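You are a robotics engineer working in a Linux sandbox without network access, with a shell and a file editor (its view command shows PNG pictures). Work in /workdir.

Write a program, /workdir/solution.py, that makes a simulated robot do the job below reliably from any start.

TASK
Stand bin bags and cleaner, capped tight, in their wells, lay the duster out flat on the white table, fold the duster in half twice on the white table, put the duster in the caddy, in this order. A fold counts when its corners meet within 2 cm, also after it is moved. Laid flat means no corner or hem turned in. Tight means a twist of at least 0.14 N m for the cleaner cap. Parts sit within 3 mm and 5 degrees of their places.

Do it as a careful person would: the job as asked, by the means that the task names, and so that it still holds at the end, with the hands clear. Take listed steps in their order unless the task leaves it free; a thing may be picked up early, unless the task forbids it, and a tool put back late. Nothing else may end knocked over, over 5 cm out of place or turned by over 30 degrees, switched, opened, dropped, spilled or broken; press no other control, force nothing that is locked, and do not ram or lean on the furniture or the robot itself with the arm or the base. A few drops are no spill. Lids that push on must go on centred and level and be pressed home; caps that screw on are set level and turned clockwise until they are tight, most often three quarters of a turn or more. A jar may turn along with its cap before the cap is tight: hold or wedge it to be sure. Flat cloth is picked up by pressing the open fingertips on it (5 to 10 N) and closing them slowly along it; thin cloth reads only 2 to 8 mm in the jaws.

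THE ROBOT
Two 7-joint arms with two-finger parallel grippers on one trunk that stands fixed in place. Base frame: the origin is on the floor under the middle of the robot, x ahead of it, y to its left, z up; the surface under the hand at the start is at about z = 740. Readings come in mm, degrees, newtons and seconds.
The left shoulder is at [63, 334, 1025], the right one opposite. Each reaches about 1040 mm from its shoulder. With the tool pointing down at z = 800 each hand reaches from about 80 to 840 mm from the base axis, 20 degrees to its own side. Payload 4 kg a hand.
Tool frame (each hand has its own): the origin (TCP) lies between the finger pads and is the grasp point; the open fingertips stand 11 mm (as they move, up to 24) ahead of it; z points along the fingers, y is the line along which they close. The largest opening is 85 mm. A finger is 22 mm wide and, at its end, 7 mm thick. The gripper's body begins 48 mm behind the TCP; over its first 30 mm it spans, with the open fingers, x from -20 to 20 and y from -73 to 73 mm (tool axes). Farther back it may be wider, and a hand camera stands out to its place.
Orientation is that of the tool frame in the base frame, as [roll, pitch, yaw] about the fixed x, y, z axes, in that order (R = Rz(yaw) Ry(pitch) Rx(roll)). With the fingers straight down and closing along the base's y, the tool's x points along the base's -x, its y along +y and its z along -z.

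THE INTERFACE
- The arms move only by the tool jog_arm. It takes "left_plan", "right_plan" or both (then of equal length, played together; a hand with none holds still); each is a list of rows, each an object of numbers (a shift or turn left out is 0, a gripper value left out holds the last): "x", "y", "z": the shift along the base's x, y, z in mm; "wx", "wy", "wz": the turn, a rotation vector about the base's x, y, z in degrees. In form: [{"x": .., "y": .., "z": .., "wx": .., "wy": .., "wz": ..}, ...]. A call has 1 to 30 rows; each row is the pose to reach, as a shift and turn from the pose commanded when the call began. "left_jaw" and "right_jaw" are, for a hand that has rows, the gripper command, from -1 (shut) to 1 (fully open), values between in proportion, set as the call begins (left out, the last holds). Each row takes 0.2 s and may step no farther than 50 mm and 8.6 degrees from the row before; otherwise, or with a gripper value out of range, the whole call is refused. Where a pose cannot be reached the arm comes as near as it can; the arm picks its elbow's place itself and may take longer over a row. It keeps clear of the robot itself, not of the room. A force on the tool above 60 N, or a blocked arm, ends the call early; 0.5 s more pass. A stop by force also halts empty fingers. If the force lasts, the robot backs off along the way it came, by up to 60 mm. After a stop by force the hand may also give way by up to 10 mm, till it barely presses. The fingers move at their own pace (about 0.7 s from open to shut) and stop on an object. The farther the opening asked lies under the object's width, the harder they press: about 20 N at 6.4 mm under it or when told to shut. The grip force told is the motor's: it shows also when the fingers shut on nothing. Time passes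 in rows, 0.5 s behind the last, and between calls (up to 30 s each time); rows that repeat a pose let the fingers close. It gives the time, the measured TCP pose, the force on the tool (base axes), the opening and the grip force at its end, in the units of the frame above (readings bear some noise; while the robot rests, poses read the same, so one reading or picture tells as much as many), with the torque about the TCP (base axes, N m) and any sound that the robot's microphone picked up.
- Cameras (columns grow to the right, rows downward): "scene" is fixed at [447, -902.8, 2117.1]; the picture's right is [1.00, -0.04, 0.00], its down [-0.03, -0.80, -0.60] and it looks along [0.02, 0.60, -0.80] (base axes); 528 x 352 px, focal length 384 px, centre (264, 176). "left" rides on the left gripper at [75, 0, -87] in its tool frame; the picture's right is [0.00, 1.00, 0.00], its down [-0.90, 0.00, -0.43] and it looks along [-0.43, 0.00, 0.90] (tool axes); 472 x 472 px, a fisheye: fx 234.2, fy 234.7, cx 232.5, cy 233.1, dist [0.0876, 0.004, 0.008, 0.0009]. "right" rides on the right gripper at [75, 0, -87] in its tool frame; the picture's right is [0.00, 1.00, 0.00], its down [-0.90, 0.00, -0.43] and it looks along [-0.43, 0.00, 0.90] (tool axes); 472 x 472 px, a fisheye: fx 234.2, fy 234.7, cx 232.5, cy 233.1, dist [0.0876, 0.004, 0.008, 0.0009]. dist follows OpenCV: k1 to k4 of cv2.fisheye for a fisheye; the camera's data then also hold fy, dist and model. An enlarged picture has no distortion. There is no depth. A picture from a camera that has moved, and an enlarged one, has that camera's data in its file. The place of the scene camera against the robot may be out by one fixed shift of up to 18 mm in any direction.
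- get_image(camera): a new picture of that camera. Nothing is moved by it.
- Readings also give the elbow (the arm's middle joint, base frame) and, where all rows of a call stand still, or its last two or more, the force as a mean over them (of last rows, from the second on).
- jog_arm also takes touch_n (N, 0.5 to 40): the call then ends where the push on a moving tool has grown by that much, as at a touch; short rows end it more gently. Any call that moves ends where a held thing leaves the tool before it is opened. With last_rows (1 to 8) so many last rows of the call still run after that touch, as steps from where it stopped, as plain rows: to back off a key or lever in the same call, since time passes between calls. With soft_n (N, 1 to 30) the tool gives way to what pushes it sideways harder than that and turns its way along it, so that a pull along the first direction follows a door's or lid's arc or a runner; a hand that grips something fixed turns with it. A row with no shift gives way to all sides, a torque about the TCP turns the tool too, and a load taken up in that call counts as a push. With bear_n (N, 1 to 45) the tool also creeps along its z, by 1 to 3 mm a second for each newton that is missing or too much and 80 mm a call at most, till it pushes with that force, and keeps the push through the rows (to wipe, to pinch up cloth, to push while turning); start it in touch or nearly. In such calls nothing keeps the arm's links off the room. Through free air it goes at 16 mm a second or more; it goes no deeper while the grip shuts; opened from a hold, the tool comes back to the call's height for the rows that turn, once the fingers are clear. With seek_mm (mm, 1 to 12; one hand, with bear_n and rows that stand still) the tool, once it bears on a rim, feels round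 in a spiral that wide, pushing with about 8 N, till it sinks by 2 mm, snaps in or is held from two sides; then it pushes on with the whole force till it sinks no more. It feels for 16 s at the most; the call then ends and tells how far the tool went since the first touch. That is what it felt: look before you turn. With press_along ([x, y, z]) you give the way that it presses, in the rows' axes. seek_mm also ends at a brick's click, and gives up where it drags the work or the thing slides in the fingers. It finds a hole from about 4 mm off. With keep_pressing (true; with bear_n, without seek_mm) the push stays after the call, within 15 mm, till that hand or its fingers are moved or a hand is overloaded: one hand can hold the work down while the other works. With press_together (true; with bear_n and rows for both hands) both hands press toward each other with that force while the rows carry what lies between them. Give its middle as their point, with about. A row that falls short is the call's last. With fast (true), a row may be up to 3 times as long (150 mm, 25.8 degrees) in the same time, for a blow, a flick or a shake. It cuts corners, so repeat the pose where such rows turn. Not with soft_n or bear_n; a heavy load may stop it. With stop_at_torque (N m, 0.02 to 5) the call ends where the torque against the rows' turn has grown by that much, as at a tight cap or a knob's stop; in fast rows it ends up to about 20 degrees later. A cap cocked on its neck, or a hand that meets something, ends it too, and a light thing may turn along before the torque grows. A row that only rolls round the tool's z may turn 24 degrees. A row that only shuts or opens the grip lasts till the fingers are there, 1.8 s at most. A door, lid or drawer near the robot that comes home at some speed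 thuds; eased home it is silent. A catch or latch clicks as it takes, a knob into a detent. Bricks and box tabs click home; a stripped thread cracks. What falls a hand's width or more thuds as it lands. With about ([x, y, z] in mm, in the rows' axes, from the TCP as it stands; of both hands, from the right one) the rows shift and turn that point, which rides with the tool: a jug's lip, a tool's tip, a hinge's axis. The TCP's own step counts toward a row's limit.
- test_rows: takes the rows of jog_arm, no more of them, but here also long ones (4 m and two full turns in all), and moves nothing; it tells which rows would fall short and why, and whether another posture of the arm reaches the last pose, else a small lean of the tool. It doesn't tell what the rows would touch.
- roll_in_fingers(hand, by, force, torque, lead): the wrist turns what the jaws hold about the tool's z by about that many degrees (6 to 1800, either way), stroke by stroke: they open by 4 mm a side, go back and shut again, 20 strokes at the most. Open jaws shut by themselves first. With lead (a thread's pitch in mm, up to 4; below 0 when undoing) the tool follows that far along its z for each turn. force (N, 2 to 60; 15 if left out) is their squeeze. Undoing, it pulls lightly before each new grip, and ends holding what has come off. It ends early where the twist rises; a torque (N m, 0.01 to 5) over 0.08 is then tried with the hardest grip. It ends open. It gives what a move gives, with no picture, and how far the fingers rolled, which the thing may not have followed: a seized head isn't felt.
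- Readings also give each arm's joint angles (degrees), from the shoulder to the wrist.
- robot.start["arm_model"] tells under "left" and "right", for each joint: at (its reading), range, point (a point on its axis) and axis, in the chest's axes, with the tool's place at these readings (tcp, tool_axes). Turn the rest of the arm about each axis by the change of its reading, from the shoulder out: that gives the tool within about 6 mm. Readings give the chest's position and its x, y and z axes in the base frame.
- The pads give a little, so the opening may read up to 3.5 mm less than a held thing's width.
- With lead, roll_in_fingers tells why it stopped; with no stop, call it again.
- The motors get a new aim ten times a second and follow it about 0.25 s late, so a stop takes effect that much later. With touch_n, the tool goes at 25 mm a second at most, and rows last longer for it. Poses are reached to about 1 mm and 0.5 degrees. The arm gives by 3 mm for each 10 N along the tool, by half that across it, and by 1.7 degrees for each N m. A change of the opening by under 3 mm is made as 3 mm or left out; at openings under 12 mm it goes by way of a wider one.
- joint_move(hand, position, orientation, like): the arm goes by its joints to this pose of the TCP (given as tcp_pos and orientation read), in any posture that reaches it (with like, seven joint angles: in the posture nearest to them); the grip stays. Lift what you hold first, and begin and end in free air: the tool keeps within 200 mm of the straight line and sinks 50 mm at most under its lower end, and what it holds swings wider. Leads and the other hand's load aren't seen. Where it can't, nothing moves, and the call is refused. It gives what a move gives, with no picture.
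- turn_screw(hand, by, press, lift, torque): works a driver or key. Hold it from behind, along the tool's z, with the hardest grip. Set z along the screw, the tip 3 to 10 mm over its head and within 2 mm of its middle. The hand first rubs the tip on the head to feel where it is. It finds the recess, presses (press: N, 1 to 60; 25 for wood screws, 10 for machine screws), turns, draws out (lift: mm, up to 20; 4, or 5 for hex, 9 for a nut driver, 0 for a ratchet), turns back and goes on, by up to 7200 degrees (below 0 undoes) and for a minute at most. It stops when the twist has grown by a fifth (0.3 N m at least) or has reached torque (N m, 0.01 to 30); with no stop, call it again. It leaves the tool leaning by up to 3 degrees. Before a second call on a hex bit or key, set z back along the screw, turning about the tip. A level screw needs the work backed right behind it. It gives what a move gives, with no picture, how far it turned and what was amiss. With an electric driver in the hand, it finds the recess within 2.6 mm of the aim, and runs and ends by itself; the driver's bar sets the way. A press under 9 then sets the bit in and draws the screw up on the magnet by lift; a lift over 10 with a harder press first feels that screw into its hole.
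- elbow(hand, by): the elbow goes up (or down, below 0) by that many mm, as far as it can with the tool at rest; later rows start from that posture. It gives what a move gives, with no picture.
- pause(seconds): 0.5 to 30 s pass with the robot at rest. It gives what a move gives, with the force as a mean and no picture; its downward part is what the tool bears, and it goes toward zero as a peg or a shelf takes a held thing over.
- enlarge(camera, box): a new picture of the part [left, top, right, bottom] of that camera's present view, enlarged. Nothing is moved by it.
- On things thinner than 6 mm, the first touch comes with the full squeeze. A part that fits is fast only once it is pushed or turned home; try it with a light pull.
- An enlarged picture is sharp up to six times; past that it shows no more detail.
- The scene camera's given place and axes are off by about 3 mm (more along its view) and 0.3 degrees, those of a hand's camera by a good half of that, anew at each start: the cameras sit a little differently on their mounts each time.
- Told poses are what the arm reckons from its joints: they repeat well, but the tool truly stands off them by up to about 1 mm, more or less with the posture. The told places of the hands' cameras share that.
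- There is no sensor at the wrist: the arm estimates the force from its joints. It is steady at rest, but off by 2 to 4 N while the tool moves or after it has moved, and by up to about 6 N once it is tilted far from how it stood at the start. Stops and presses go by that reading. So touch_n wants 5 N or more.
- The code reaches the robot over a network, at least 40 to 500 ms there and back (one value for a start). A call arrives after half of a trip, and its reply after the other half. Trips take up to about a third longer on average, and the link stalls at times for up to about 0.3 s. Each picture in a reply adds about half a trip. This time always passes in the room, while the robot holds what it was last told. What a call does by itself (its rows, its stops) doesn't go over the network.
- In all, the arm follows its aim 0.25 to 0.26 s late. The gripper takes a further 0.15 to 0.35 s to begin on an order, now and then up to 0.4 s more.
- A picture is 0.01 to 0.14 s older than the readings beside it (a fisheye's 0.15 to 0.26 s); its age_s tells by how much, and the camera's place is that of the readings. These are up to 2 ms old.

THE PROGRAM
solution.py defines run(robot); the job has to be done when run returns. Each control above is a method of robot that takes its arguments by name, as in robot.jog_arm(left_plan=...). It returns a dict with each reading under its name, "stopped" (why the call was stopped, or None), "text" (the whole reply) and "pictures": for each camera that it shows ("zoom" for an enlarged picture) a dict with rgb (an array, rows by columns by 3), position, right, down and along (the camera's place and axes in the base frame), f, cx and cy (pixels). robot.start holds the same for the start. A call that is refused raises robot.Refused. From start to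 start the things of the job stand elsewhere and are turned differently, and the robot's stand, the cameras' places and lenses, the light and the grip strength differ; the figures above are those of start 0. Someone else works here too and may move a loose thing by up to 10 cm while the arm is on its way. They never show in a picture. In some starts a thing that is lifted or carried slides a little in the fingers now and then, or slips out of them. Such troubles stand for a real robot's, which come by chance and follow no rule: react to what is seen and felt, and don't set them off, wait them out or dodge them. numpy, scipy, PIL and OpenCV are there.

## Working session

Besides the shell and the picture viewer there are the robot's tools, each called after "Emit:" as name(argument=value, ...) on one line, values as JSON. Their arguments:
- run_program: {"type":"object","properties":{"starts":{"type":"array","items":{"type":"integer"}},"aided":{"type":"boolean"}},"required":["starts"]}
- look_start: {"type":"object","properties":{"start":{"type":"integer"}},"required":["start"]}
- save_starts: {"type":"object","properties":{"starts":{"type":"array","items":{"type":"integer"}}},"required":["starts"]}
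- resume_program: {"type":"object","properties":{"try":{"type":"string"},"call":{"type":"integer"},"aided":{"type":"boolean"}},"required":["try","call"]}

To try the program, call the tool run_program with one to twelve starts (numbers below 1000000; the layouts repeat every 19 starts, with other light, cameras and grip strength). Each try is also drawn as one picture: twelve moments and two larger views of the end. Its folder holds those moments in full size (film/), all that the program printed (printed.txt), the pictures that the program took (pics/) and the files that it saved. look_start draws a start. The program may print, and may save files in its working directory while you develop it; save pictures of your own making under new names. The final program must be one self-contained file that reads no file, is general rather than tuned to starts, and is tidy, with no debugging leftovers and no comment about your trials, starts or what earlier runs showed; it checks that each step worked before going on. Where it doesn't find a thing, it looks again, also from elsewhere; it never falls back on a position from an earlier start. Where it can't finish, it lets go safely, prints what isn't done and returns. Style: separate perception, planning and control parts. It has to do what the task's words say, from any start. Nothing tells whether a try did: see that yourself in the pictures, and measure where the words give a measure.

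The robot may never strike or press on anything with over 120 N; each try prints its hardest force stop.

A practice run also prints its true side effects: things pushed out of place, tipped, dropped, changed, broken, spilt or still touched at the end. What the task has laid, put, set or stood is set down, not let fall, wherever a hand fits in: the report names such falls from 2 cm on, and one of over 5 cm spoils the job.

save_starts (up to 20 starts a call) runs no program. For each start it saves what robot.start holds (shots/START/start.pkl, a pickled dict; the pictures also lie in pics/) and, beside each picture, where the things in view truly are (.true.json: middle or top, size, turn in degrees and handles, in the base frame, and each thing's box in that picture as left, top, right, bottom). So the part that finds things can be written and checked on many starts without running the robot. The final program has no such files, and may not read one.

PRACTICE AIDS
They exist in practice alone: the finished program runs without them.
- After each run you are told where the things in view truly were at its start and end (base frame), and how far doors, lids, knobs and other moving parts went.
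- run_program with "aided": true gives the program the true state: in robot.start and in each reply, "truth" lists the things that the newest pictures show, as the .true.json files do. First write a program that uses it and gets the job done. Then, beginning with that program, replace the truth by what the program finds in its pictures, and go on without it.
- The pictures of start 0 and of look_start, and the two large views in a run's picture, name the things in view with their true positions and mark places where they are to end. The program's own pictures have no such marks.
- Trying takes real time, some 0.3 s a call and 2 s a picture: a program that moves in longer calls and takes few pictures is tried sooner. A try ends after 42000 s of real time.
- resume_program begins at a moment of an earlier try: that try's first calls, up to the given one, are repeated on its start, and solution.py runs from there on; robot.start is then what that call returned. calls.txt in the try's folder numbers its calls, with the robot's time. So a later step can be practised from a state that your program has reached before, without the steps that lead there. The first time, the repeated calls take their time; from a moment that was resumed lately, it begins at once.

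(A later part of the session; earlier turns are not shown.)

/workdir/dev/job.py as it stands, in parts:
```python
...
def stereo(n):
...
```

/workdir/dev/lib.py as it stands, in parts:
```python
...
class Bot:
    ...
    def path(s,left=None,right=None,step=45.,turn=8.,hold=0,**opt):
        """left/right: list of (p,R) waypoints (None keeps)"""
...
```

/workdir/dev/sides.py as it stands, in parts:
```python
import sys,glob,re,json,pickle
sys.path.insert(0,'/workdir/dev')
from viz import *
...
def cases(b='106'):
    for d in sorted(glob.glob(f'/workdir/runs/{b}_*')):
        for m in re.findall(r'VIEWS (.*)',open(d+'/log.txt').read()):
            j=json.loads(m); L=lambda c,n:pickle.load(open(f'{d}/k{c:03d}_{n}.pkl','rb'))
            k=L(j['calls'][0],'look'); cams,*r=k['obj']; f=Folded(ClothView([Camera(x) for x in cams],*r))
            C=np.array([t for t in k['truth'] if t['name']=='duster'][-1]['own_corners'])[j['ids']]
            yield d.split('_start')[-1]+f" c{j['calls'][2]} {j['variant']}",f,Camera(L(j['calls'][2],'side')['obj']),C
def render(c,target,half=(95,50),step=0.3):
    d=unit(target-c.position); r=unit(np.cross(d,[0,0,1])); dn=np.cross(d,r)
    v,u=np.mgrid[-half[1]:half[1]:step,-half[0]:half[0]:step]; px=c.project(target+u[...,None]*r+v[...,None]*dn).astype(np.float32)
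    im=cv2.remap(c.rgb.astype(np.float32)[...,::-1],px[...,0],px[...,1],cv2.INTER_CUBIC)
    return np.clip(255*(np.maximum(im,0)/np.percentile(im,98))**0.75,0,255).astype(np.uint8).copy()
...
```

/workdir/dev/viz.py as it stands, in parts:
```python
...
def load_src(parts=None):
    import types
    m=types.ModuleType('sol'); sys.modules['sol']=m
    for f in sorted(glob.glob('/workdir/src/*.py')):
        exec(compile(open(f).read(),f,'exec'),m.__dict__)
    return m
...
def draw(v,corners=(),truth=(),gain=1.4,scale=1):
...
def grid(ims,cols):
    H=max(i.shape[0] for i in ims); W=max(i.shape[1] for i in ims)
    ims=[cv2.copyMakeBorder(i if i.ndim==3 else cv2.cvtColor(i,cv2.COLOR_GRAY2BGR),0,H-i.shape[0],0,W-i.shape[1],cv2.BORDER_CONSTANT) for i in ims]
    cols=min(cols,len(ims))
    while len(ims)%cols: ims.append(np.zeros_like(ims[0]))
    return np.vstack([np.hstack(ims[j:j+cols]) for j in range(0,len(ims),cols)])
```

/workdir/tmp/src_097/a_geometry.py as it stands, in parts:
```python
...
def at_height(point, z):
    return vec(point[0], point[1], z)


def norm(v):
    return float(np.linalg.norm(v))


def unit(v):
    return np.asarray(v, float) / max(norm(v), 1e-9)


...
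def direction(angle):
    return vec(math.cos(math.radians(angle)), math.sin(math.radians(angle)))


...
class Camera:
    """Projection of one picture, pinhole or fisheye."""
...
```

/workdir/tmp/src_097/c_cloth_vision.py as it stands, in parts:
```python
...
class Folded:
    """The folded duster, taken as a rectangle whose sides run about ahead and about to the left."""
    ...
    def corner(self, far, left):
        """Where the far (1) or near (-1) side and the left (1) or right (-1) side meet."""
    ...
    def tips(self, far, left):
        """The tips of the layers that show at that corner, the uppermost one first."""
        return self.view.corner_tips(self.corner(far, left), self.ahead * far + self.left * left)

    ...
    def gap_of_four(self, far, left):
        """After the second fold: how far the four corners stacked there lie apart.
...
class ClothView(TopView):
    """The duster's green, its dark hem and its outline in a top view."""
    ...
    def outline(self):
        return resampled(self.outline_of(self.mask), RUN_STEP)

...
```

View /workdir/tmp/s.png

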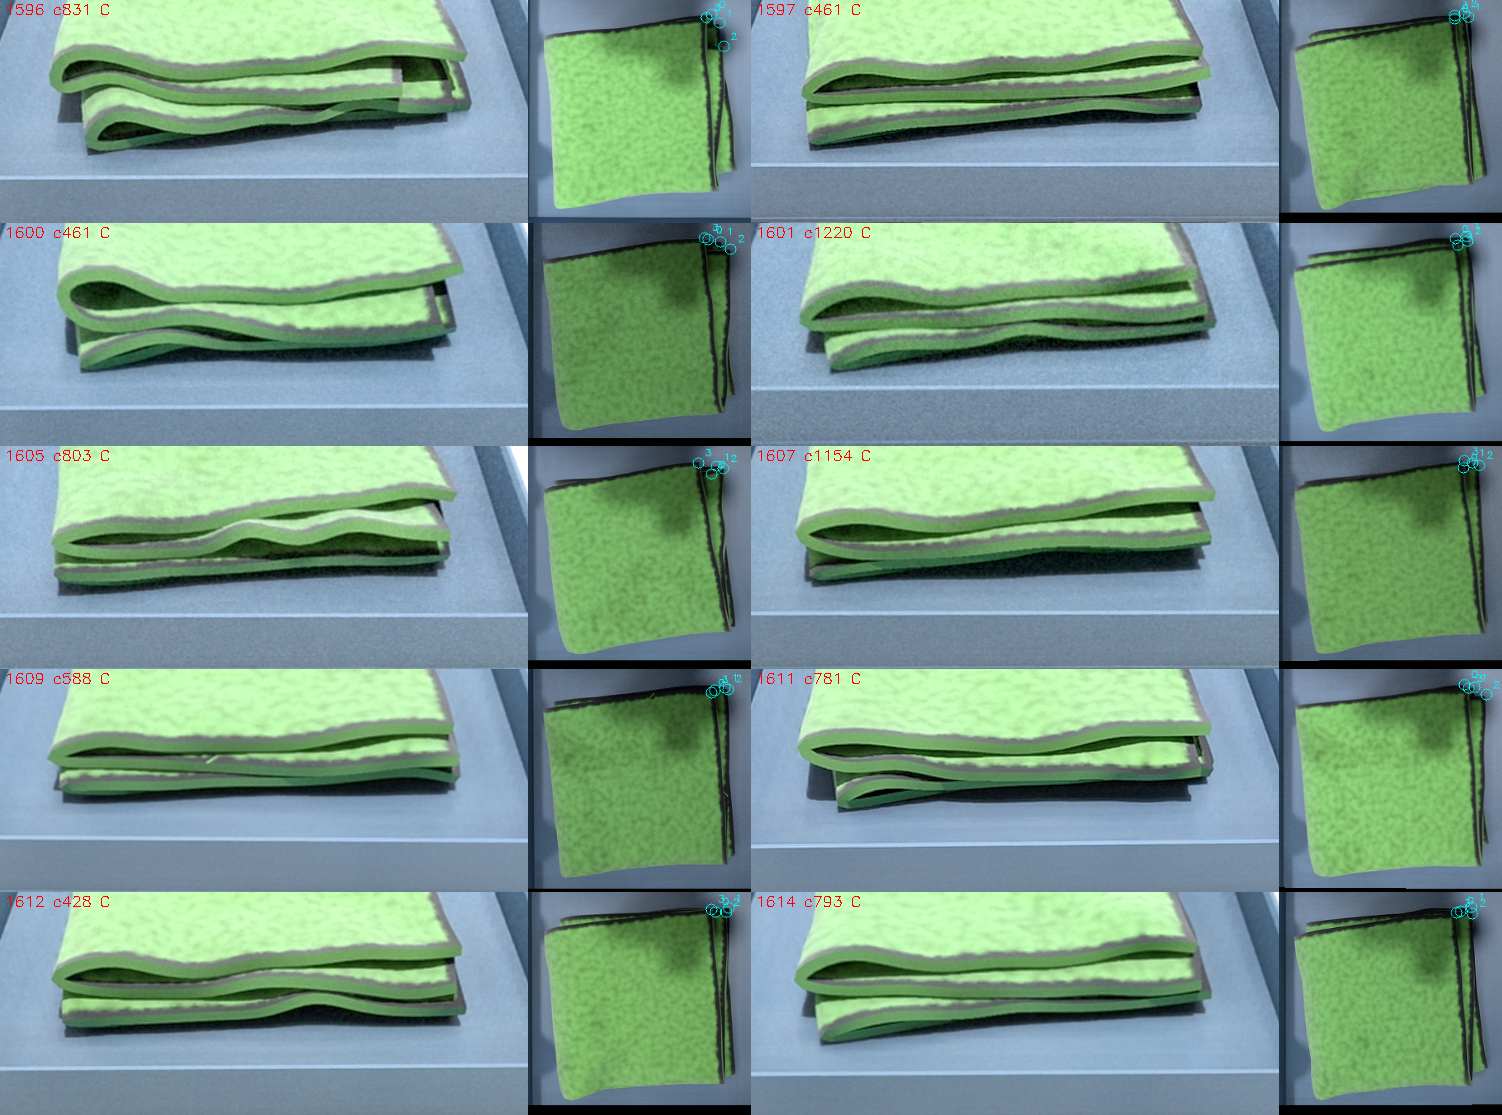

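```bash
cd /workdir && cat > tmp/t.py <<'E'
import sys; sys.path.insert(0,'/workdir/dev')
from sides import *
import stereo
def measure(f,c,ang=72):
    v=ClothView([c],f.corner(1,1),70,CADDY_FLOOR_Z+4,0.7); o=v.outline()
    up=o[np.argmax(o@direction(f.skew+20))]; low=o[np.argmax(o@direction(f.skew+ang))]
    near=o[np.linalg.norm(o-low,axis=1)<7]; low2=near[np.argmax(near@f.ahead)]
    return v,up,low,low2
ims=[]
L=[(n,f,c) for n,f,c,C in cases()]
for name,j,F,C in stereo.cases(['100']):
    if j['floor']>741:
        k=pickle.load(open(f"/workdir/runs/{name}/k{j['calls'][2]:03d}_look.pkl",'rb'))['obj'][0]
        if len(k)==1: L.append((name[-4:]+' old',F[0],Camera(k[0])))
pickle.dump([(n,f.skew,f.corner(1,1),c.__dict__) for n,f,c in L],open('/workdir/tmp/sides.pkl','wb'))
for n,f,c in L:
    v,up,low,low2=measure(f,c); t=f.tips(1,1)
    s=f'{n} x{(up-low2)@f.ahead:.0f} y{np.ptp(t@f.left):.0f}'; print(s, round(np.ptp(t@f.ahead)))
    im=draw(v,(),[at_height(p,v.z) for p in (up,low2)],gain=1.5); cv2.putText(im,s,(2,190),0,0.42,(0,0,255),1); ims.append(im)
cv2.imwrite('/workdir/tmp/s.png',grid(ims,8))
E
python3 tmp/t.py | tr '\n' ';'
```

```text
1596 c567 B x7 y12 15;1596 c831 C x9 y20 18;1596 c1241 A x6 y10 13;1597 c461 C x0 y13 5;1597 c755 A x4 y16 6;1597 c1106 B x0 y2 1;1600 c461 C x6 y13 14;1600 c840 A x0 y2 2;1600 c1077 B x13 y14 12;1601 c517 A x4 y16 9;1601 c939 B x7 y17 12;1601 c1220 C x9 y15 14;1605 c560 B x-0 y15 10;1605 c803 C x-0 y8 6;1605 c1142 A x7 y17 13;1607 c505 A x3 y10 13;1607 c857 B x10 y6 5;1607 c1154 C x0 y6 7;1609 c588 C x4 y8 9;1609 c1022 A x8 y14 16;1609 c1300 B x3 y11 10;1611 c497 B x-0 y9 6;1611 c781 C x11 y8 19;1611 c1080 A x9 y9 5;1612 c428 C x13 y12 7;1612 c696 A x10 y7 2;1612 c935 B x6 y6 1;1614 c497 B x0 y2 1;1614 c793 C x9 y19 13;1614 c1060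 A x-0 y11 6;1500 old x3 y2 2;1500 old x2 y2 2;1500 old x22 y2 2;1501 old x1 y2 2;1501 old x22 y15 34;1501 old x0 y2 2;1502 old x24 y13 32;1502 old x-1 y2 1;1502 old x6 y2 2;1503 old x-0 y2 2;1503 old x-1 y3 2;1503 old x-0 y2 1;1504 old x32 y6 4;1504 old x5 y3 3;1505 old x9 y3 2;1505 old x2 y2 2;1505 old x-1 y2 2;1506 old x-0 y2 1;1506 old x-0 y2 2;1506 old x-0 y2 2;1507 old x25 y15 34;1507 old x0 y2 3;1507 old x25 y14 34;1508 old x-0 y2 1;1508 old x15 y11 21;1508 old x0 y2 2;1509 old x-1 y3 2;1509 old x-1 y2 2;1509 old x28 y2 1;1510 old x22 y13 24;1510 old x-1 y3 1;1510 old x-0 y2 1;1511 old x0 y3 2;1511 old x0 y2 1;1511 old x-0 y3 4;
```

View /workdir/tmp/s.png

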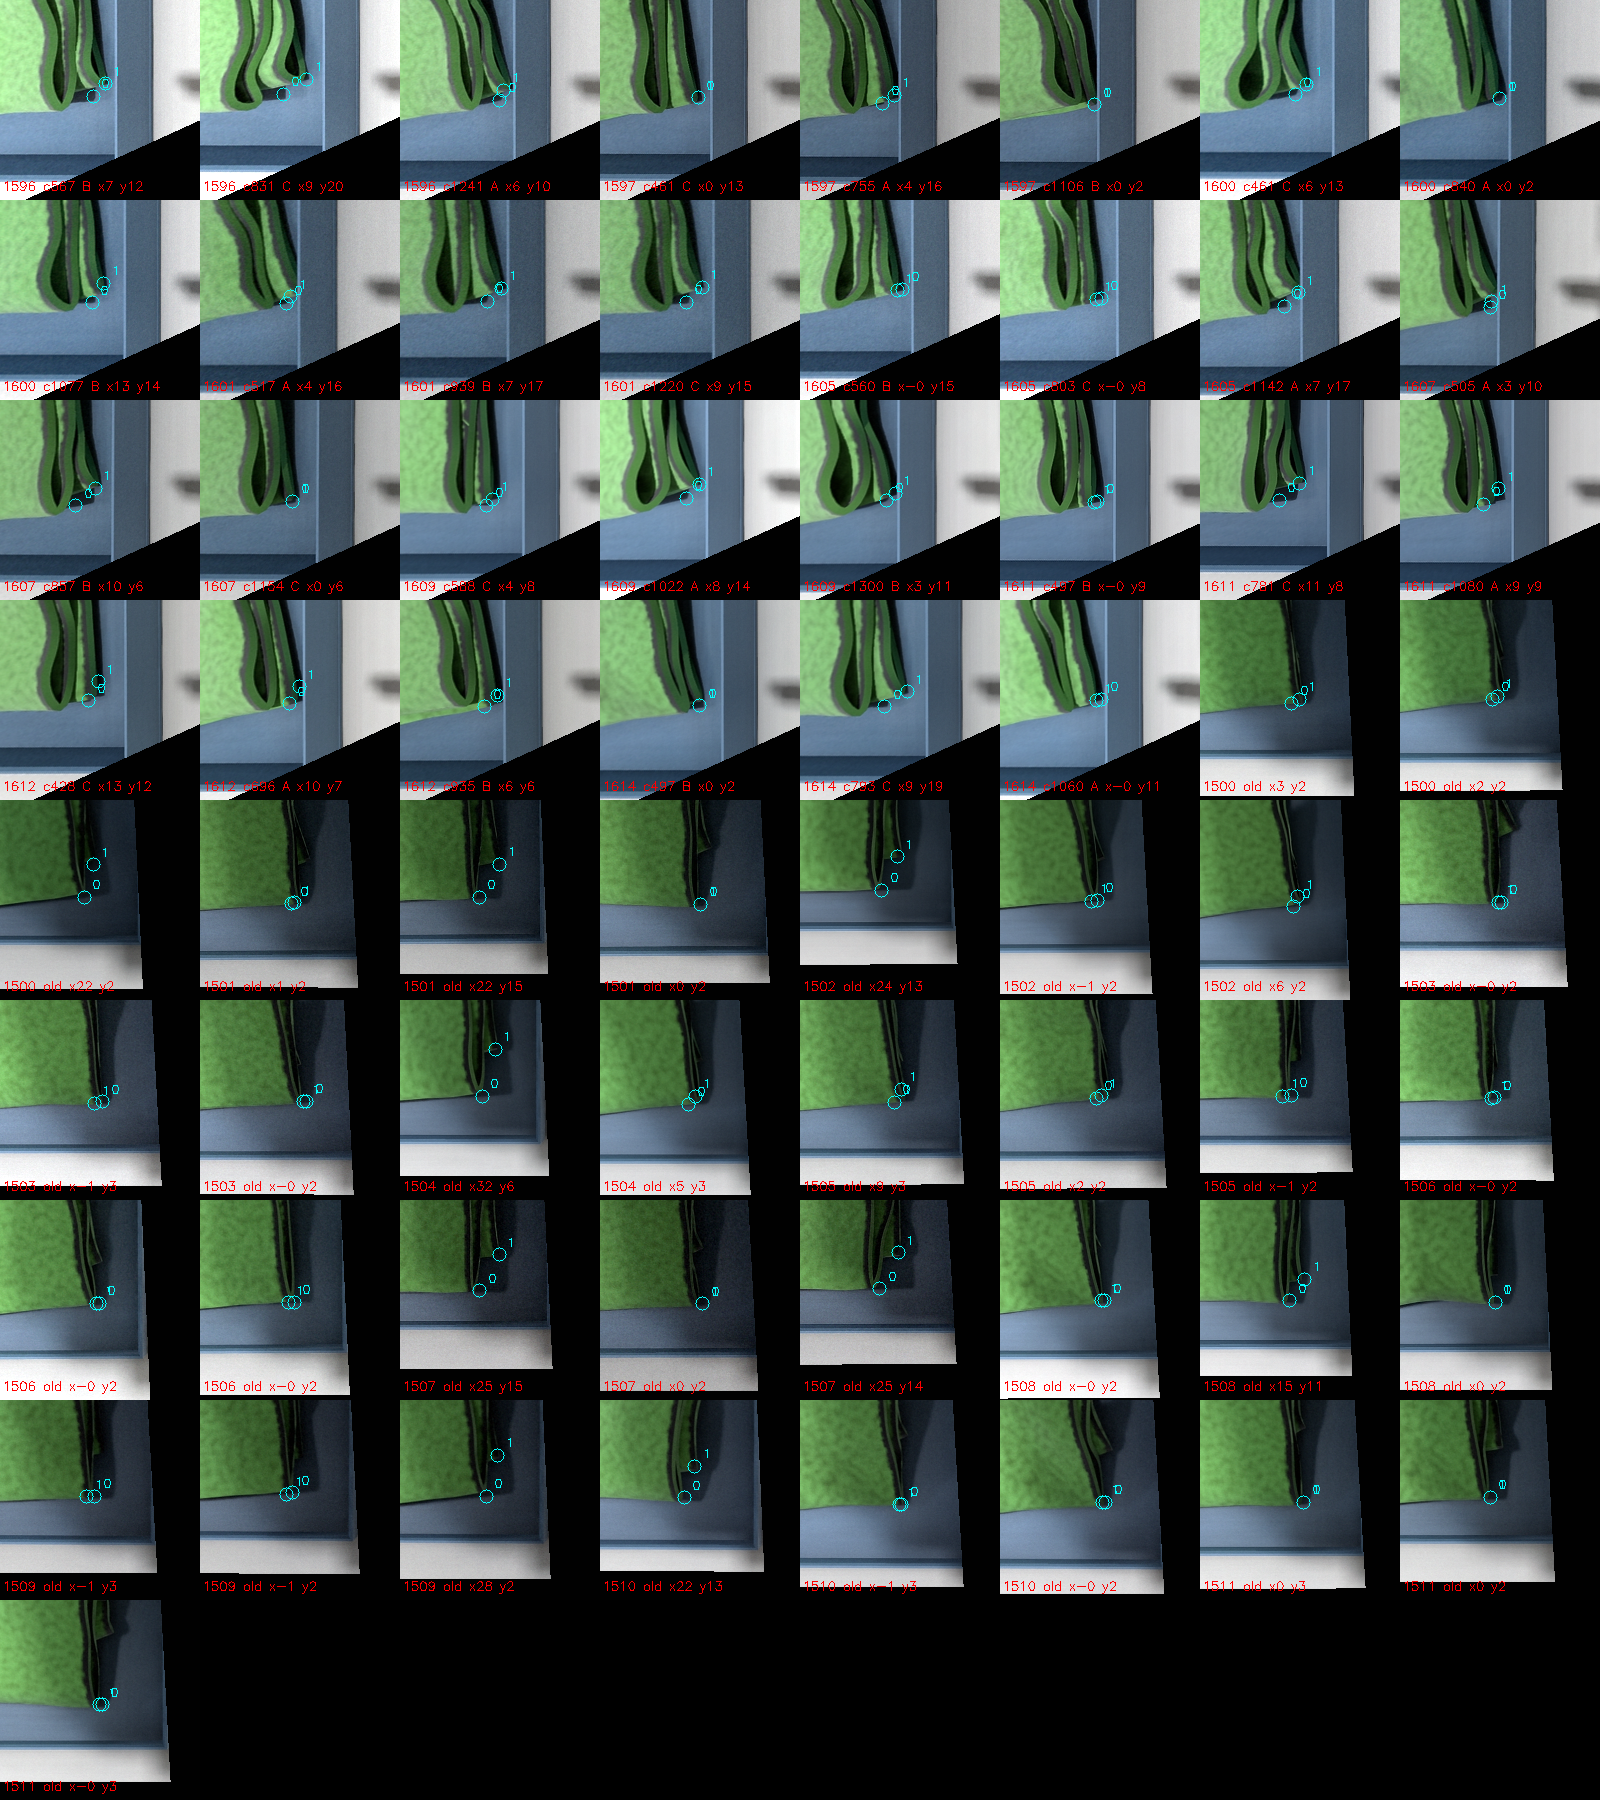

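```bash
cd /workdir && cat dev/par.py | head -40; cat > tmp/t2.py <<'E'
import sys,glob,re,json,numpy as np,math
def order(C):
    m=C[:,:2].mean(0); a=[math.degrees(math.atan2(*(c[:2]-m)[::-1])) for c in C]
    return [int(np.argmin([abs((x-t+180)%360-180) for x in a])) for t in (135,-135,-45,45)]
rows=[]
for d in sorted(glob.glob('/workdir/runs/*/log.txt')):
    b=int(d.split('/')[3][:3])
    if b<int(sys.argv[1]): continue
    ids=None; rec=None
    for l in open(d):
        m=re.search(r'# (\[\[.*?\]\]).*top=(\d+)',l)
        if m: C=np.array(json.loads(m.group(1)),float)
        if 'FLAT' in l:
            o=order(C); ids=[o[1],o[2],o[3],o[0]]; rec=dict(b=b,run=d.split('/')[3],par=ids[3]%2,id3=ids[3],flat=C[ids].copy(),two=[],four=[],tray=[],est={}); rows.append(rec)
        if ids and '] smooth' in l and 'RAISED' not in l: rec['smooth']=C[ids].copy()
        if ids and '] inspect' in l:
            four='spread' in l; tray=four and C[:,1].mean()<-20
            rec['tray' if tray else 'four' if four else 'two'].append(C[ids].copy())
        m=re.search(r"corners (?:lie|meet within) about (\d+) mm (?:apart )?(after the first|after the second|in the caddy)",l)
        if m and rec: rec['est'][m.group(2).split()[-1]]=int(m.group(1))
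import pickle; pickle.dump(rows,open('/workdir/tmp/rows.pkl','wb'))
np.set_printoptions(precision=1,suppress=True,linewidth=200)
from collections import Counter
print(Counter(r['b'] for r in rows if r['four']))
dg=lambda C:(np.linalg.norm(C[2]-C[0]),np.linalg.norm(C[3]-C[1]))
for p in (0,1):
    R=[r for r in rows if r['par']==p and r['four'] and 'smooth' in r]
    print('parity',p,len(R))
    for k in ('flat','smooth'):
        A=np.array([dg(r[k]) for r in R]); print(' ',k,A.mean(0),A.std(0),'diff',(A[:,1]-A[:,0]).mean().round(1),(A[:,1]-A[:,0]).std().round(1))
    A=np.array([np.r_[(r['two'][0][1]-r['two'][0][0])[:2],(r['two'][0][2]-r['two'][0][3])[:2]] for r in R]); print('  two right,left',A.mean(0),A.std(0))
    A=np.array([(r['four'][0][1:]-r['four'][0][0]).ravel() for r in R]); print('  four',A.mean(0),A.std(0))
    A=np.array([(r['tray'][0][1:]-r['tray'][0][0]).ravel() for r in R if r['tray'] and r['b']==106]); print('  tray106',A.mean(0),A.std(0))
    A=np.array([(r['tray'][0][1:]-r['tray'][0][0]).ravel() for r in R if r['tray'] and r['b']<101]); print('  trayold',A.mean(0),A.std(0))
E
python3 tmp/t2.py 90
```

```text
import sys,glob,re,json,numpy as np,math
def order(C):
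    m=C[:,:2].mean(0); a=[math.degrees(math.atan2(*(c[:2]-m)[::-1])) for c in C]
    return [int(np.argmin([abs((x-t+180)%360-180) for x in a])) for t in (135,-135,-45,45)]
rows=[]
for d in sorted(glob.glob('/workdir/runs/*/log.txt')):
    b=int(d.split('/')[3][:3])
    if b<int(sys.argv[1]): continue
    rec=None
    for l in open(d):
        m=re.search(r'# (\[\[.*?\]\]).*top=(\d+)',l)
        if m: C=np.array(json.loads(m.group(1)),float); top=float(m.group(2))
        if 'FLAT' in l:
            o=order(C); ids=[o[1],o[2],o[3],o[0]]; rec=dict(run=d.split('/')[3],ids=ids,flat=l.split('FLAT')[1].strip(),fz=C[ids][:,2]-740); rows.append(rec)
        if rec and '] smooth pred' in l: rec['smooth']=l.split('smooth')[1].strip(); rec['sz']=C[ids][:,2]-740
        if rec and '] inspect' in l and 'two' not in rec: rec['two']=C[ids]; rec['top']=top-740
for r in sorted(rows,key=lambda r:(r['ids'][3]%2,r['ids'])):
    if 'two' in r and 'smooth' in r:
        T=r['two']; print(r['run'][-7:],r['ids'],re.sub(r'pred.*diag|sides.*\]','',r['flat']),'|',re.sub('pred|sides','',r['smooth']),r['sz'].astype(int),'|',(T[:,2]-740).astype(int),int(r['top']),(T[1]-T[0])[:2].astype(int),(T[2]-T[3])[:2].astype(int))
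Counter({100: 35, 91: 34, 92: 32, 106: 30, 99: 11})
parity 0 63
  flat [410.2 415.5] [4.6 3.5] diff 5.3 5.0
  smooth [396.2 426.1] [3.2 1.6] diff 29.8 3.6
  two right,left [ 2.  -8.7  2.5 -8.6] [3.1 2.7 4.7 2.5]
  four [  2.2  -9.    4.9   0.7 -11.6  13.   -0.3  -8.1  20.3] [3.1 2.8 2.3 4.3 5.  3.4 4.6 5.4 4.3]
  tray106 [-1.9 10.6  6.2  0.5  9.5 15.5 -0.8 -1.7 21.5] [3.4 2.  3.1 8.9 2.9 2.  4.4 3.4 2.1]
  trayold [-0.5 11.4  4.7 -1.9  9.3 13.9 -3.6  1.2 20.6] [4.5 3.3 2.5 5.6 4.7 3.6 5.7 4.3 4.4]
parity 1 79
  flat [413.5 409.7] [3.1 4.3] diff -3.9 5.3
  smooth [393.3 424.1] [2.5 1.9] diff 30.8 3.3
  two right,left [ 1.6 -5.4  1.5 -5.7] [5.  3.2 4.9 3.9]
  four [  2.2  -5.6   5.6  -1.7 -13.7  15.1   1.7  -1.4  24.5] [4.9 3.1 2.3 5.4 4.8 3.8 5.7 8.6 5.6]
  tray106 [-2.6  8.4  5.4  1.1 14.7 15.1 -1.  -0.9 23.1] [2.9 3.1 1.6 4.7 4.1 2.4 3.3 6.1 3.9]
  trayold [-1.4  6.8  5.6  3.  10.7 17.3 -2.1 -4.1 23.7] [6.1 3.4 3.2 7.4 4.3 5.  7.4 5.9 5.4]
```

```bash
cd /workdir && cat dev/policy.py; nproc
```

```text
import sys,io,contextlib
sys.argv=['x',sys.argv[1]]
with contextlib.redirect_stdout(io.StringIO()): exec(open('dev/gates.py').read())
R=[r for r in rows if 'first' in r['est']]
print(len(R),'attempts',sum(bool(r['four']) for r in R),sum('caddy' in r['est'] for r in R))
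rng=np.random.default_rng(0)
def sim(name,first,second,caddy,s3,c3,N=14,runs=4000):
    out=[]
    for _ in range(runs):
        latch=False
        for k in range(N):
            r=R[rng.integers(len(R))]; e=r['est']; last=k==N-1
            while last and 'caddy' not in e: r=R[rng.integers(len(R))]; e=r['est']
            if not last and e['first']>first(k): continue
            if 'second' not in e: continue
            F=r['four']; latch|=d3(F[0])<=20
            h=F[0][3,2]-743+rng.normal(0,1.3)
            if not last and (e['second']>second(k) or math.hypot(e['second'],h-5)>s3(k)): continue
            if 'caddy' not in e: continue
            latch|=min(map(d3,F))<=20
            T=r['tray'][0]; h=T[3,2]-747+rng.normal(0,1.3)
            if last or (e['caddy']<=caddy(k) and math.hypot(e['caddy'],h-5)<=c3(k)): break
        out.append((k+1,last,d2(T)<=20,d3(T)<=20,d3(T)<=20 and latch,d3(T)<=25,d3(T)<=32))
    print(f'{name:28s}','attempts %.1f last %.3f xy %.3f 3D %.2f 3D+table %.2f 3D<=25 %.2f 3D<=32 %.2f'%tuple(np.mean(out,0)))
lim=lambda N:lambda k:20-min((N-1-k)/2,4)
L=lim(14); no=lambda k:99
sim('now',lambda k:L(k)-3,lambda k:19,L,no,no)
sim('first 16',lambda k:16,lambda k:19,L,no,no)
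for N in (14,20):
  L=lim(N)
  for a,b in ((19,0.5),(20,0.5),(20,1),(22,0.5),(24,0.5)):
    sim(f'N{N} c3={a}+{b}k',lambda k:16,lambda k:19,L,lambda k:a+3+b*k,lambda k:a+b*k,N)
  for a,n in ((19,6),(20,6),(19,10),(20,10)):
    sim(f'N{N} c3={a} for {n}',lambda k:16,lambda k:19,L,lambda k:a+3 if k<n else 99,lambda k:a if k<n else 99,N)
2
```

```bash
cd /workdir && cat > dev/feats.py <<'E'
import sys,glob,re,json,pickle
sys.path.insert(0,'/workdir/dev')
from viz import *
S=load_src(); globals().update({k:v for k,v in S.__dict__.items() if not k.startswith('__')})
def order(C):
    m=C[:,:2].mean(0); a=[math.degrees(math.atan2(*(c[:2]-m)[::-1])) for c in C]
    return [int(np.argmin([abs((x-t+180)%360-180) for x in a])) for t in (135,-135,-45,45)]
def views(batches):
  for b in batches:
    for d in sorted(glob.glob(f'/workdir/runs/{b}_*')):
        ids=None
        for l in open(d+'/log.txt'):
            m=re.search(r'# (\[\[.*?\]\]).*top=(\d+)',l)
            if m: C=np.array(json.loads(m.group(1)),float)
            if 'FLAT' in l: o=order(C); ids=[o[1],o[2],o[3],o[0]]; first=None; looks=[]
            if ids and '] look area' in l: looks.append(int(l[1:].split()[0]))
            if '] carry' in l: looks=[]
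            m=re.search(r"corners (?:lie|meet within) about (\d+) mm (?:apart )?(after the first|after the second|in the caddy)",l)
            if m and ids:
                kind=m.group(2).split()[-1]
                if kind=='first': first=int(m.group(1)); continue
                if not looks: continue
                n=looks[-4] if b=='100' else looks[-1]
                k=pickle.load(open(f'{d}/k{n:03d}_look.pkl','rb')); cams,*r=k['obj']
                T=np.array([t for t in k['truth'] if t['name']=='duster'][-1]['own_corners'])[ids]
                yield dict(run=d.split('/')[-1],b=b,n=n,kind=kind,first=first,est=int(m.group(1)),C=T,par=ids[3]%2),Folded(ClothView([Camera(x) for x in cams],*r))
if __name__=='__main__':
    R=[]
    for r,f in views(['091','092','100','106']):
        far,left=(1,-1) if r['kind']=='second' else (-1,1)
        tips,fold,out=f.tips(far,left),f.corner(far,-left),f.left*left
        side=f.outline[(tips[0]-f.outline)@f.ahead*far<28]
        r.update(up=(tips[0]-fold)@out,most=((side-fold)@out).max(),px=np.ptp(tips@f.ahead),tips=np.c_[(tips-fold)@f.ahead*far,(tips-fold)@out],
                 T=np.c_[(r['C'][:,:2]-fold)@f.ahead*far,(r['C'][:,:2]-fold)@out],size=f.size,gap=f.gap_of_four(far,left))
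        R.append(r)
    pickle.dump(R,open('/workdir/tmp/feats.pkl','wb')); print(len(R))
E
time python3 dev/feats.py; cat > tmp/t3.py <<'E'
import pickle,numpy as np,math
np.set_printoptions(precision=1,suppress=True,linewidth=200)
R=pickle.load(open('/workdir/tmp/feats.pkl','rb'))
d2=lambda C:max(np.linalg.norm(a-b) for a in C for b in C)
for name,Q in (('table',[r for r in R if r['kind']=='second']),('tray106',[r for r in R if r['kind']=='caddy' and r['b']=='106']),('trayold',[r for r in R if r['kind']=='caddy' and r['b']!='106'])):
    Q=[r for r in Q if r['first']<=16]
    print(name,len(Q),'est mismatch',sum(abs(r['gap']-r['est'])>2 for r in Q))
    T=np.array([r['T'] for r in Q]); up=np.array([r['up'] for r in Q]); most=np.array([r['most'] for r in Q]); px=np.array([r['px'] for r in Q])
    st=lambda a:(round(float(np.median(a)),1),round(float(1.48*np.median(abs(a-np.median(a)))),1),round(float(a.std()),1))
    print(' up err',st(up-T[:,3,1]),'most err',st(most-T[:,:,1].max(1)),'hem',st(up+T[:,0,1]),'px',st(px-np.ptp(T[:,:,0],axis=1)))
    print(' fit low~up',np.polyfit(up,T[:,0,1],1),' tipsmax err',st(np.array([r['tips'][:,1].max() for r in Q])-T[:,:,1].max(1)))
    true=np.array([d2(t) for t in T])
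    for lost in (5.5,7,8.5,10):
        est=np.hypot(most-np.minimum(up,292-lost-up),px); e=true-est
        print(' lost',lost,st(e),' '.join(f'L{L}:{(est<=L).mean():.2f}/{(true[est<=L]>20).sum()}' for L in range(15,24)),'true ok',(true<=20).mean().round(2))
E
python3 tmp/t3.py
```

```text
241
table 130 est mismatch 1
 up err (-1.3, 1.8, 1.8) most err (0.3, 1.3, 1.6) hem (286.4, 3.2, 3.6) px (-1.1, 3.1, 3.4)
 fit low~up [ -0.7 240.2]  tipsmax err (-1.3, 2.2, 2.2)
 lost 5.5 (-1.4, 2.0, 3.0) L15:0.38/2 L16:0.45/2 L17:0.51/4 L18:0.57/6 L19:0.66/6 L20:0.72/7 L21:0.83/10 L22:0.88/12 L23:0.92/14 true ok 0.83
 lost 7 (-2.1, 1.9, 3.0) L15:0.26/0 L16:0.38/1 L17:0.44/3 L18:0.53/4 L19:0.62/6 L20:0.67/6 L21:0.78/8 L22:0.85/11 L23:0.89/11 true ok 0.83
 lost 8.5 (-2.9, 2.1, 3.1) L15:0.18/0 L16:0.27/0 L17:0.35/1 L18:0.46/3 L19:0.55/4 L20:0.63/4 L21:0.71/7 L22:0.77/8 L23:0.84/11 true ok 0.83
 lost 10 (-3.7, 2.8, 3.3) L15:0.11/0 L16:0.18/0 L17:0.25/0 L18:0.33/0 L19:0.45/2 L20:0.55/3 L21:0.68/5 L22:0.72/8 L23:0.76/8 true ok 0.83
tray106 29 est mismatch 0
 up err (-2.4, 0.7, 0.7) most err (-0.4, 0.9, 1.0) hem (280.1, 5.3, 4.2) px (0.5, 3.0, 2.8)
 fit low~up [ -0.1 150.1]  tipsmax err (-2.2, 1.0, 1.2)
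 lost 5.5 (-2.3, 1.1, 2.5) L15:0.24/0 L16:0.38/0 L17:0.48/0 L18:0.59/0 L19:0.66/1 L20:0.69/2 L21:0.72/2 L22:0.86/2 L23:0.86/2 true ok 0.79
 lost 7 (-2.4, 1.0, 2.3) L15:0.24/0 L16:0.31/0 L17:0.41/0 L18:0.55/0 L19:0.66/1 L20:0.66/1 L21:0.72/2 L22:0.86/2 L23:0.86/2 true ok 0.79
 lost 8.5 (-2.4, 1.1, 2.2) L15:0.24/0 L16:0.31/0 L17:0.38/0 L18:0.48/0 L19:0.62/1 L20:0.66/1 L21:0.69/1 L22:0.86/2 L23:0.86/2 true ok 0.79
 lost 10 (-2.4, 1.1, 2.2) L15:0.21/0 L16:0.28/0 L17:0.38/0 L18:0.48/0 L19:0.52/0 L20:0.59/1 L21:0.69/1 L22:0.83/1 L23:0.83/1 true ok 0.79
trayold 80 est mismatch 0
 up err (-1.9, 1.5, 1.6) most err (-0.5, 0.8, 1.0) hem (282.9, 4.6, 4.6) px (-1.8, 3.2, 3.7)
 fit low~up [ -0.1 157.1]  tipsmax err (-2.0, 1.1, 1.8)
 lost 5.5 (-0.5, 2.7, 2.8) L15:0.36/1 L16:0.47/1 L17:0.57/2 L18:0.65/3 L19:0.66/3 L20:0.74/4 L21:0.82/5 L22:0.89/6 L23:0.96/10 true ok 0.85
 lost 7 (-0.8, 2.3, 2.7) L15:0.34/1 L16:0.44/1 L17:0.54/2 L18:0.60/2 L19:0.65/3 L20:0.74/4 L21:0.82/5 L22:0.89/6 L23:0.96/10 true ok 0.85
 lost 8.5 (-1.1, 2.3, 2.6) L15:0.29/1 L16:0.40/1 L17:0.49/2 L18:0.55/2 L19:0.61/2 L20:0.71/3 L21:0.82/5 L22:0.89/6 L23:0.96/10 true ok 0.85
 lost 10 (-1.7, 2.0, 2.7) L15:0.24/0 L16:0.34/1 L17:0.44/2 L18:0.51/2 L19:0.55/2 L20:0.65/3 L21:0.79/4 L22:0.86/6 L23:0.95/10 true ok 0.85
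real	0m6.131s
user	0m5.440s
sys	0m0.309s
```

```bash
cd /workdir && cat > tmp/t4.py <<'E'
import sys; sys.path.insert(0,'/workdir/dev')
from sides import *
ims=[]
for d in sorted(glob.glob('/workdir/runs/106_*')):
    for m in re.findall(r'VIEWS (.*)',open(d+'/log.txt').read()):
        j=json.loads(m); L=lambda c,n:pickle.load(open(f'{d}/k{c:03d}_{n}.pkl','rb'))
        k=L(j['calls'][0],'look'); C=np.array([t for t in k['truth'] if t['name']=='duster'][-1]['own_corners'])[j['ids']]
        t=at_height(C.mean(0),756); row=[]
        for c in (Camera(L(j['calls'][1],'near')['obj']),Camera(L(j['calls'][2],'side')['obj'])):
            im=render(c,t,(28,26),0.36); dd=unit(t-c.position); r=unit(np.cross(dd,[0,0,1])); dn=np.cross(dd,r)
            for i,p in enumerate(C):
                q=c.position+(p-c.position)*(norm(t-c.position)/((p-c.position)@dd))-t
                cv2.circle(im,(int((q@r+28)/0.36),int((q@dn+26)/0.36)),2,[(0,0,255),(0,255,255),(255,0,255),(255,255,255)][i],-1)
            row.append(im)
        im=np.hstack(row); cv2.putText(im,d[-4:]+f" {j['calls'][2]} {j['variant']} {max(norm((a-b)[:2]) for a in C for b in C):.0f}",(2,140),0,0.42,(0,0,255),1); ims.append(im)
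cv2.imwrite('/workdir/tmp/s.png',grid(ims,5))
E
python3 tmp/t4.py
```

```text
(no output)
```

View /workdir/tmp/s.png

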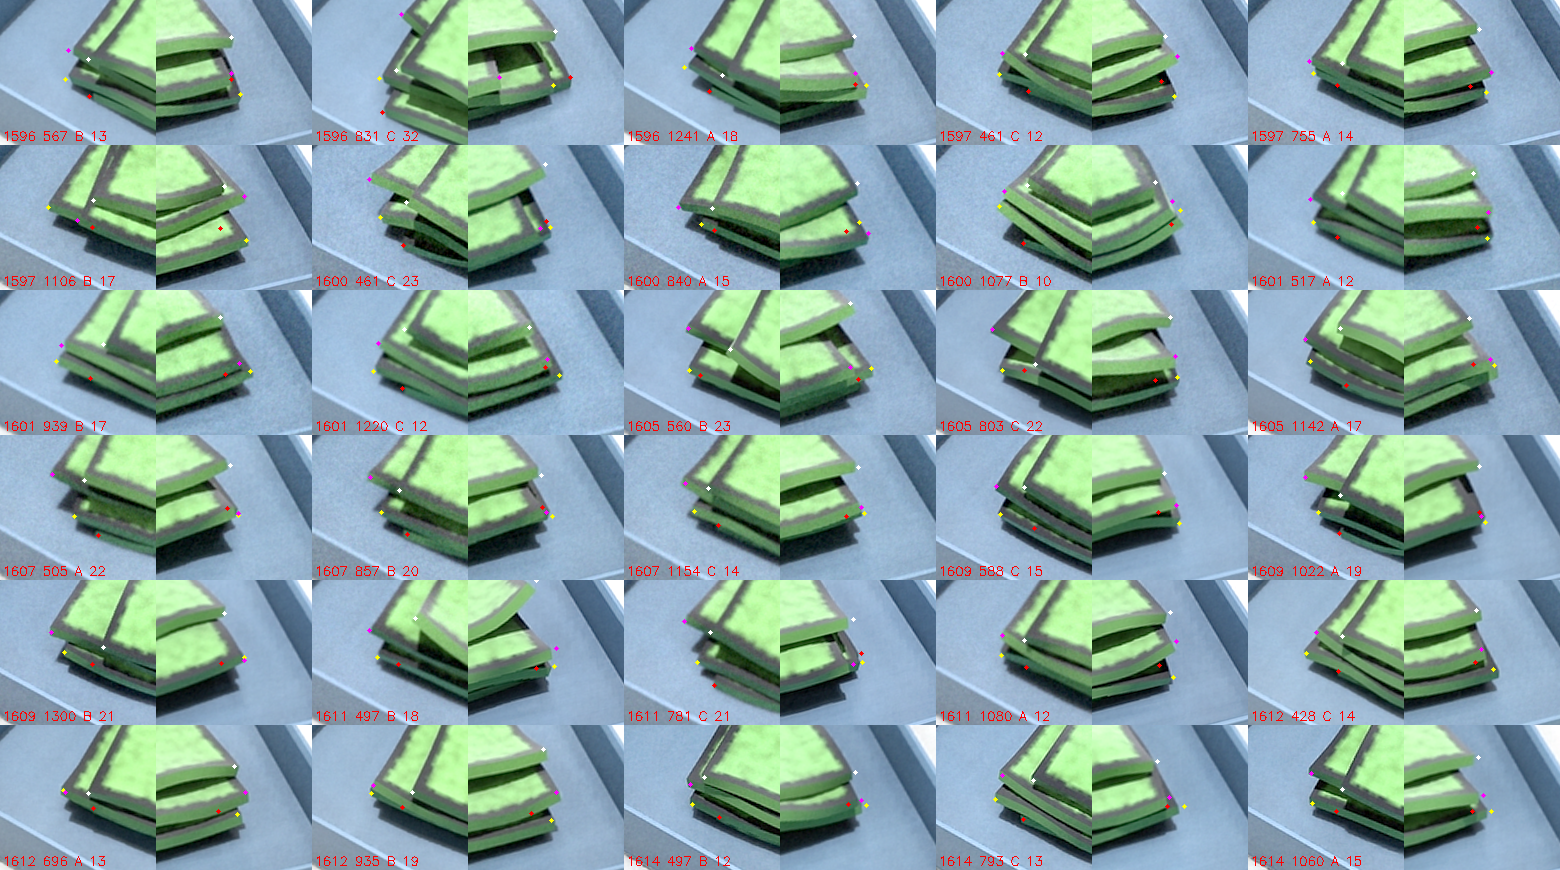

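```bash
cd /workdir && cat > tmp/t5.py <<'E'
import pickle,numpy as np,math,itertools
R=pickle.load(open('/workdir/tmp/feats.pkl','rb'))
d2=lambda C:max(np.linalg.norm(a-b) for a in C for b in C)
P=[(a,b) for a,b in zip(R,R[1:]) if a['kind']=='second' and b['kind']=='caddy' and a['run']==b['run']]
est=lambda r,l:math.hypot(r['most']-min(r['up'],292-l-r['up']),r['px'])
print(len(P))
for first,lost,L2,L3 in [(13,5.5,19,16),(16,5.5,19,16),(16,5.5,19,17),(16,5.5,19,18)]+list(itertools.product((13,16),(7,8.5,10),(19,20,21),(17,18,19))):
    ok=lambda p:p[0]['first']<=first and est(p[0],lost)<=L2 and est(p[1],lost)<=L3
    A=[p for p in P if ok(p)]; N=[p for p in A if p[0]['b']=='106']
    bad=[(round(d2(a['T']),1),round(d2(b['T']),1)) for a,b in A if max(d2(a['T']),d2(b['T']))>19]
    print(first,lost,L2,L3,'acc',len(A),'new',len(N),'bad',[tuple(map(float,b)) for b in bad])
E
python3 tmp/t5.py
```

```text
110
13 5.5 19 16 acc 33 new 6 bad [(22.2, 18.6)]
16 5.5 19 16 acc 41 new 8 bad [(13.9, 22.5), (22.2, 18.6)]
16 5.5 19 17 acc 50 new 10 bad [(16.1, 20.4), (13.2, 19.1), (13.9, 22.5), (8.6, 19.2), (22.2, 18.6)]
16 5.5 19 18 acc 59 new 13 bad [(16.1, 20.4), (13.2, 19.1), (13.9, 22.5), (8.6, 19.2), (20.2, 17.7), (22.2, 18.6), (24.2, 19.0), (16.4, 20.5)]
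13 7 19 17 acc 35 new 7 bad [(16.1, 20.4), (13.2, 19.1), (22.2, 18.6)]
13 7 19 18 acc 41 new 9 bad [(16.1, 20.4), (13.2, 19.1), (22.2, 18.6)]
13 7 19 19 acc 46 new 11 bad [(16.1, 20.4), (13.2, 19.1), (20.2, 17.7), (22.2, 18.6), (24.2, 19.0), (16.4, 20.5), (21.8, 21.5)]
13 7 20 17 acc 37 new 8 bad [(16.1, 20.4), (13.2, 19.1), (22.2, 18.6)]
13 7 20 18 acc 43 new 10 bad [(16.1, 20.4), (13.2, 19.1), (22.2, 18.6)]
13 7 20 19 acc 48 new 12 bad [(16.1, 20.4), (13.2, 19.1), (20.2, 17.7), (22.2, 18.6), (24.2, 19.0), (16.4, 20.5), (21.8, 21.5)]
13 7 21 17 acc 41 new 9 bad [(16.1, 20.4), (13.2, 19.1), (22.2, 18.6)]
13 7 21 18 acc 47 new 11 bad [(16.1, 20.4), (13.2, 19.1), (22.2, 18.6)]
13 7 21 19 acc 52 new 13 bad [(16.1, 20.4), (13.2, 19.1), (20.2, 17.7), (22.2, 18.6), (24.2, 19.0), (16.4, 20.5), (21.8, 21.5)]
13 8.5 19 17 acc 30 new 6 bad [(16.1, 20.4), (13.2, 19.1), (22.2, 18.6)]
13 8.5 19 18 acc 35 new 8 bad [(16.1, 20.4), (13.2, 19.1), (22.2, 18.6)]
13 8.5 19 19 acc 37 new 9 bad [(16.1, 20.4), (13.2, 19.1), (22.2, 18.6)]
13 8.5 20 17 acc 34 new 7 bad [(16.1, 20.4), (13.2, 19.1), (22.2, 18.6)]
13 8.5 20 18 acc 39 new 9 bad [(16.1, 20.4), (13.2, 19.1), (22.2, 18.6)]
13 8.5 20 19 acc 42 new 10 bad [(16.1, 20.4), (13.2, 19.1), (22.2, 18.6)]
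13 8.5 21 17 acc 34 new 7 bad [(16.1, 20.4), (13.2, 19.1), (22.2, 18.6)]
13 8.5 21 18 acc 39 new 9 bad [(16.1, 20.4), (13.2, 19.1), (22.2, 18.6)]
13 8.5 21 19 acc 44 new 11 bad [(16.1, 20.4), (13.2, 19.1), (22.2, 18.6), (21.8, 21.5)]
13 10 19 17 acc 25 new 4 bad [(16.1, 20.4), (13.2, 19.1), (22.2, 18.6)]
13 10 19 18 acc 29 new 6 bad [(16.1, 20.4), (13.2, 19.1), (22.2, 18.6)]
13 10 19 19 acc 30 new 7 bad [(16.1, 20.4), (13.2, 19.1), (22.2, 18.6)]
13 10 20 17 acc 27 new 4 bad [(16.1, 20.4), (13.2, 19.1), (22.2, 18.6)]
13 10 20 18 acc 32 new 6 bad [(16.1, 20.4), (13.2, 19.1), (22.2, 18.6)]
13 10 20 19 acc 33 new 7 bad [(16.1, 20.4), (13.2, 19.1), (22.2, 18.6)]
13 10 21 17 acc 33 new 7 bad [(16.1, 20.4), (13.2, 19.1), (22.2, 18.6)]
13 10 21 18 acc 38 new 9 bad [(16.1, 20.4), (13.2, 19.1), (22.2, 18.6)]
13 10 21 19 acc 39 new 10 bad [(16.1, 20.4), (13.2, 19.1), (22.2, 18.6)]
16 7 19 17 acc 43 new 9 bad [(16.1, 20.4), (13.2, 19.1), (13.9, 22.5), (8.6, 19.2), (22.2, 18.6)]
16 7 19 18 acc 50 new 12 bad [(16.1, 20.4), (13.2, 19.1), (13.9, 22.5), (8.6, 19.2), (22.2, 18.6)]
16 7 19 19 acc 56 new 14 bad [(16.1, 20.4), (13.2, 19.1), (13.9, 22.5), (8.6, 19.2), (20.2, 17.7), (22.2, 18.6), (24.2, 19.0), (16.4, 20.5), (21.8, 21.5)]
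16 7 20 17 acc 45 new 10 bad [(16.1, 20.4), (13.2, 19.1), (13.9, 22.5), (8.6, 19.2), (22.2, 18.6)]
16 7 20 18 acc 52 new 13 bad [(16.1, 20.4), (13.2, 19.1), (13.9, 22.5), (8.6, 19.2), (22.2, 18.6)]
16 7 20 19 acc 58 new 15 bad [(16.1, 20.4), (13.2, 19.1), (13.9, 22.5), (8.6, 19.2), (20.2, 17.7), (22.2, 18.6), (24.2, 19.0), (16.4, 20.5), (21.8, 21.5)]
16 7 21 17 acc 50 new 11 bad [(16.1, 20.4), (13.2, 19.1), (13.9, 22.5), (8.6, 19.2), (22.2, 18.6)]
16 7 21 18 acc 57 new 14 bad [(16.1, 20.4), (13.2, 19.1), (13.9, 22.5), (8.6, 19.2), (22.2, 18.6)]
16 7 21 19 acc 63 new 16 bad [(16.1, 20.4), (13.2, 19.1), (13.9, 22.5), (8.6, 19.2), (20.2, 17.7), (22.2, 18.6), (24.2, 19.0), (16.4, 20.5), (21.8, 21.5)]
16 8.5 19 17 acc 38 new 8 bad [(16.1, 20.4), (13.2, 19.1), (13.9, 22.5), (8.6, 19.2), (22.2, 18.6)]
16 8.5 19 18 acc 44 new 11 bad [(16.1, 20.4), (13.2, 19.1), (13.9, 22.5), (8.6, 19.2), (22.2, 18.6)]
16 8.5 19 19 acc 47 new 12 bad [(16.1, 20.4), (13.2, 19.1), (13.9, 22.5), (8.6, 19.2), (22.2, 18.6)]
16 8.5 20 17 acc 42 new 9 bad [(16.1, 20.4), (13.2, 19.1), (13.9, 22.5), (8.6, 19.2), (22.2, 18.6)]
16 8.5 20 18 acc 48 new 12 bad [(16.1, 20.4), (13.2, 19.1), (13.9, 22.5), (8.6, 19.2), (22.2, 18.6)]
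16 8.5 20 19 acc 52 new 13 bad [(16.1, 20.4), (13.2, 19.1), (13.9, 22.5), (8.6, 19.2), (22.2, 18.6)]
16 8.5 21 17 acc 42 new 9 bad [(16.1, 20.4), (13.2, 19.1), (13.9, 22.5), (8.6, 19.2), (22.2, 18.6)]
16 8.5 21 18 acc 48 new 12 bad [(16.1, 20.4), (13.2, 19.1), (13.9, 22.5), (8.6, 19.2), (22.2, 18.6)]
16 8.5 21 19 acc 54 new 14 bad [(16.1, 20.4), (13.2, 19.1), (13.9, 22.5), (8.6, 19.2), (22.2, 18.6), (21.8, 21.5)]
16 10 19 17 acc 32 new 6 bad [(16.1, 20.4), (13.2, 19.1), (13.9, 22.5), (8.6, 19.2), (22.2, 18.6)]
16 10 19 18 acc 37 new 9 bad [(16.1, 20.4), (13.2, 19.1), (13.9, 22.5), (8.6, 19.2), (22.2, 18.6)]
16 10 19 19 acc 39 new 10 bad [(16.1, 20.4), (13.2, 19.1), (13.9, 22.5), (8.6, 19.2), (22.2, 18.6)]
16 10 20 17 acc 34 new 6 bad [(16.1, 20.4), (13.2, 19.1), (13.9, 22.5), (8.6, 19.2), (22.2, 18.6)]
16 10 20 18 acc 41 new 9 bad [(16.1, 20.4), (13.2, 19.1), (13.9, 22.5), (8.6, 19.2), (22.2, 18.6)]
16 10 20 19 acc 43 new 10 bad [(16.1, 20.4), (13.2, 19.1), (13.9, 22.5), (8.6, 19.2), (22.2, 18.6)]
16 10 21 17 acc 40 new 9 bad [(16.1, 20.4), (13.2, 19.1), (13.9, 22.5), (8.6, 19.2), (22.2, 18.6)]
16 10 21 18 acc 47 new 12 bad [(16.1, 20.4), (13.2, 19.1), (13.9, 22.5), (8.6, 19.2), (22.2, 18.6)]
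16 10 21 19 acc 49 new 13 bad [(16.1, 20.4), (13.2, 19.1), (13.9, 22.5), (8.6, 19.2), (22.2, 18.6)]
```

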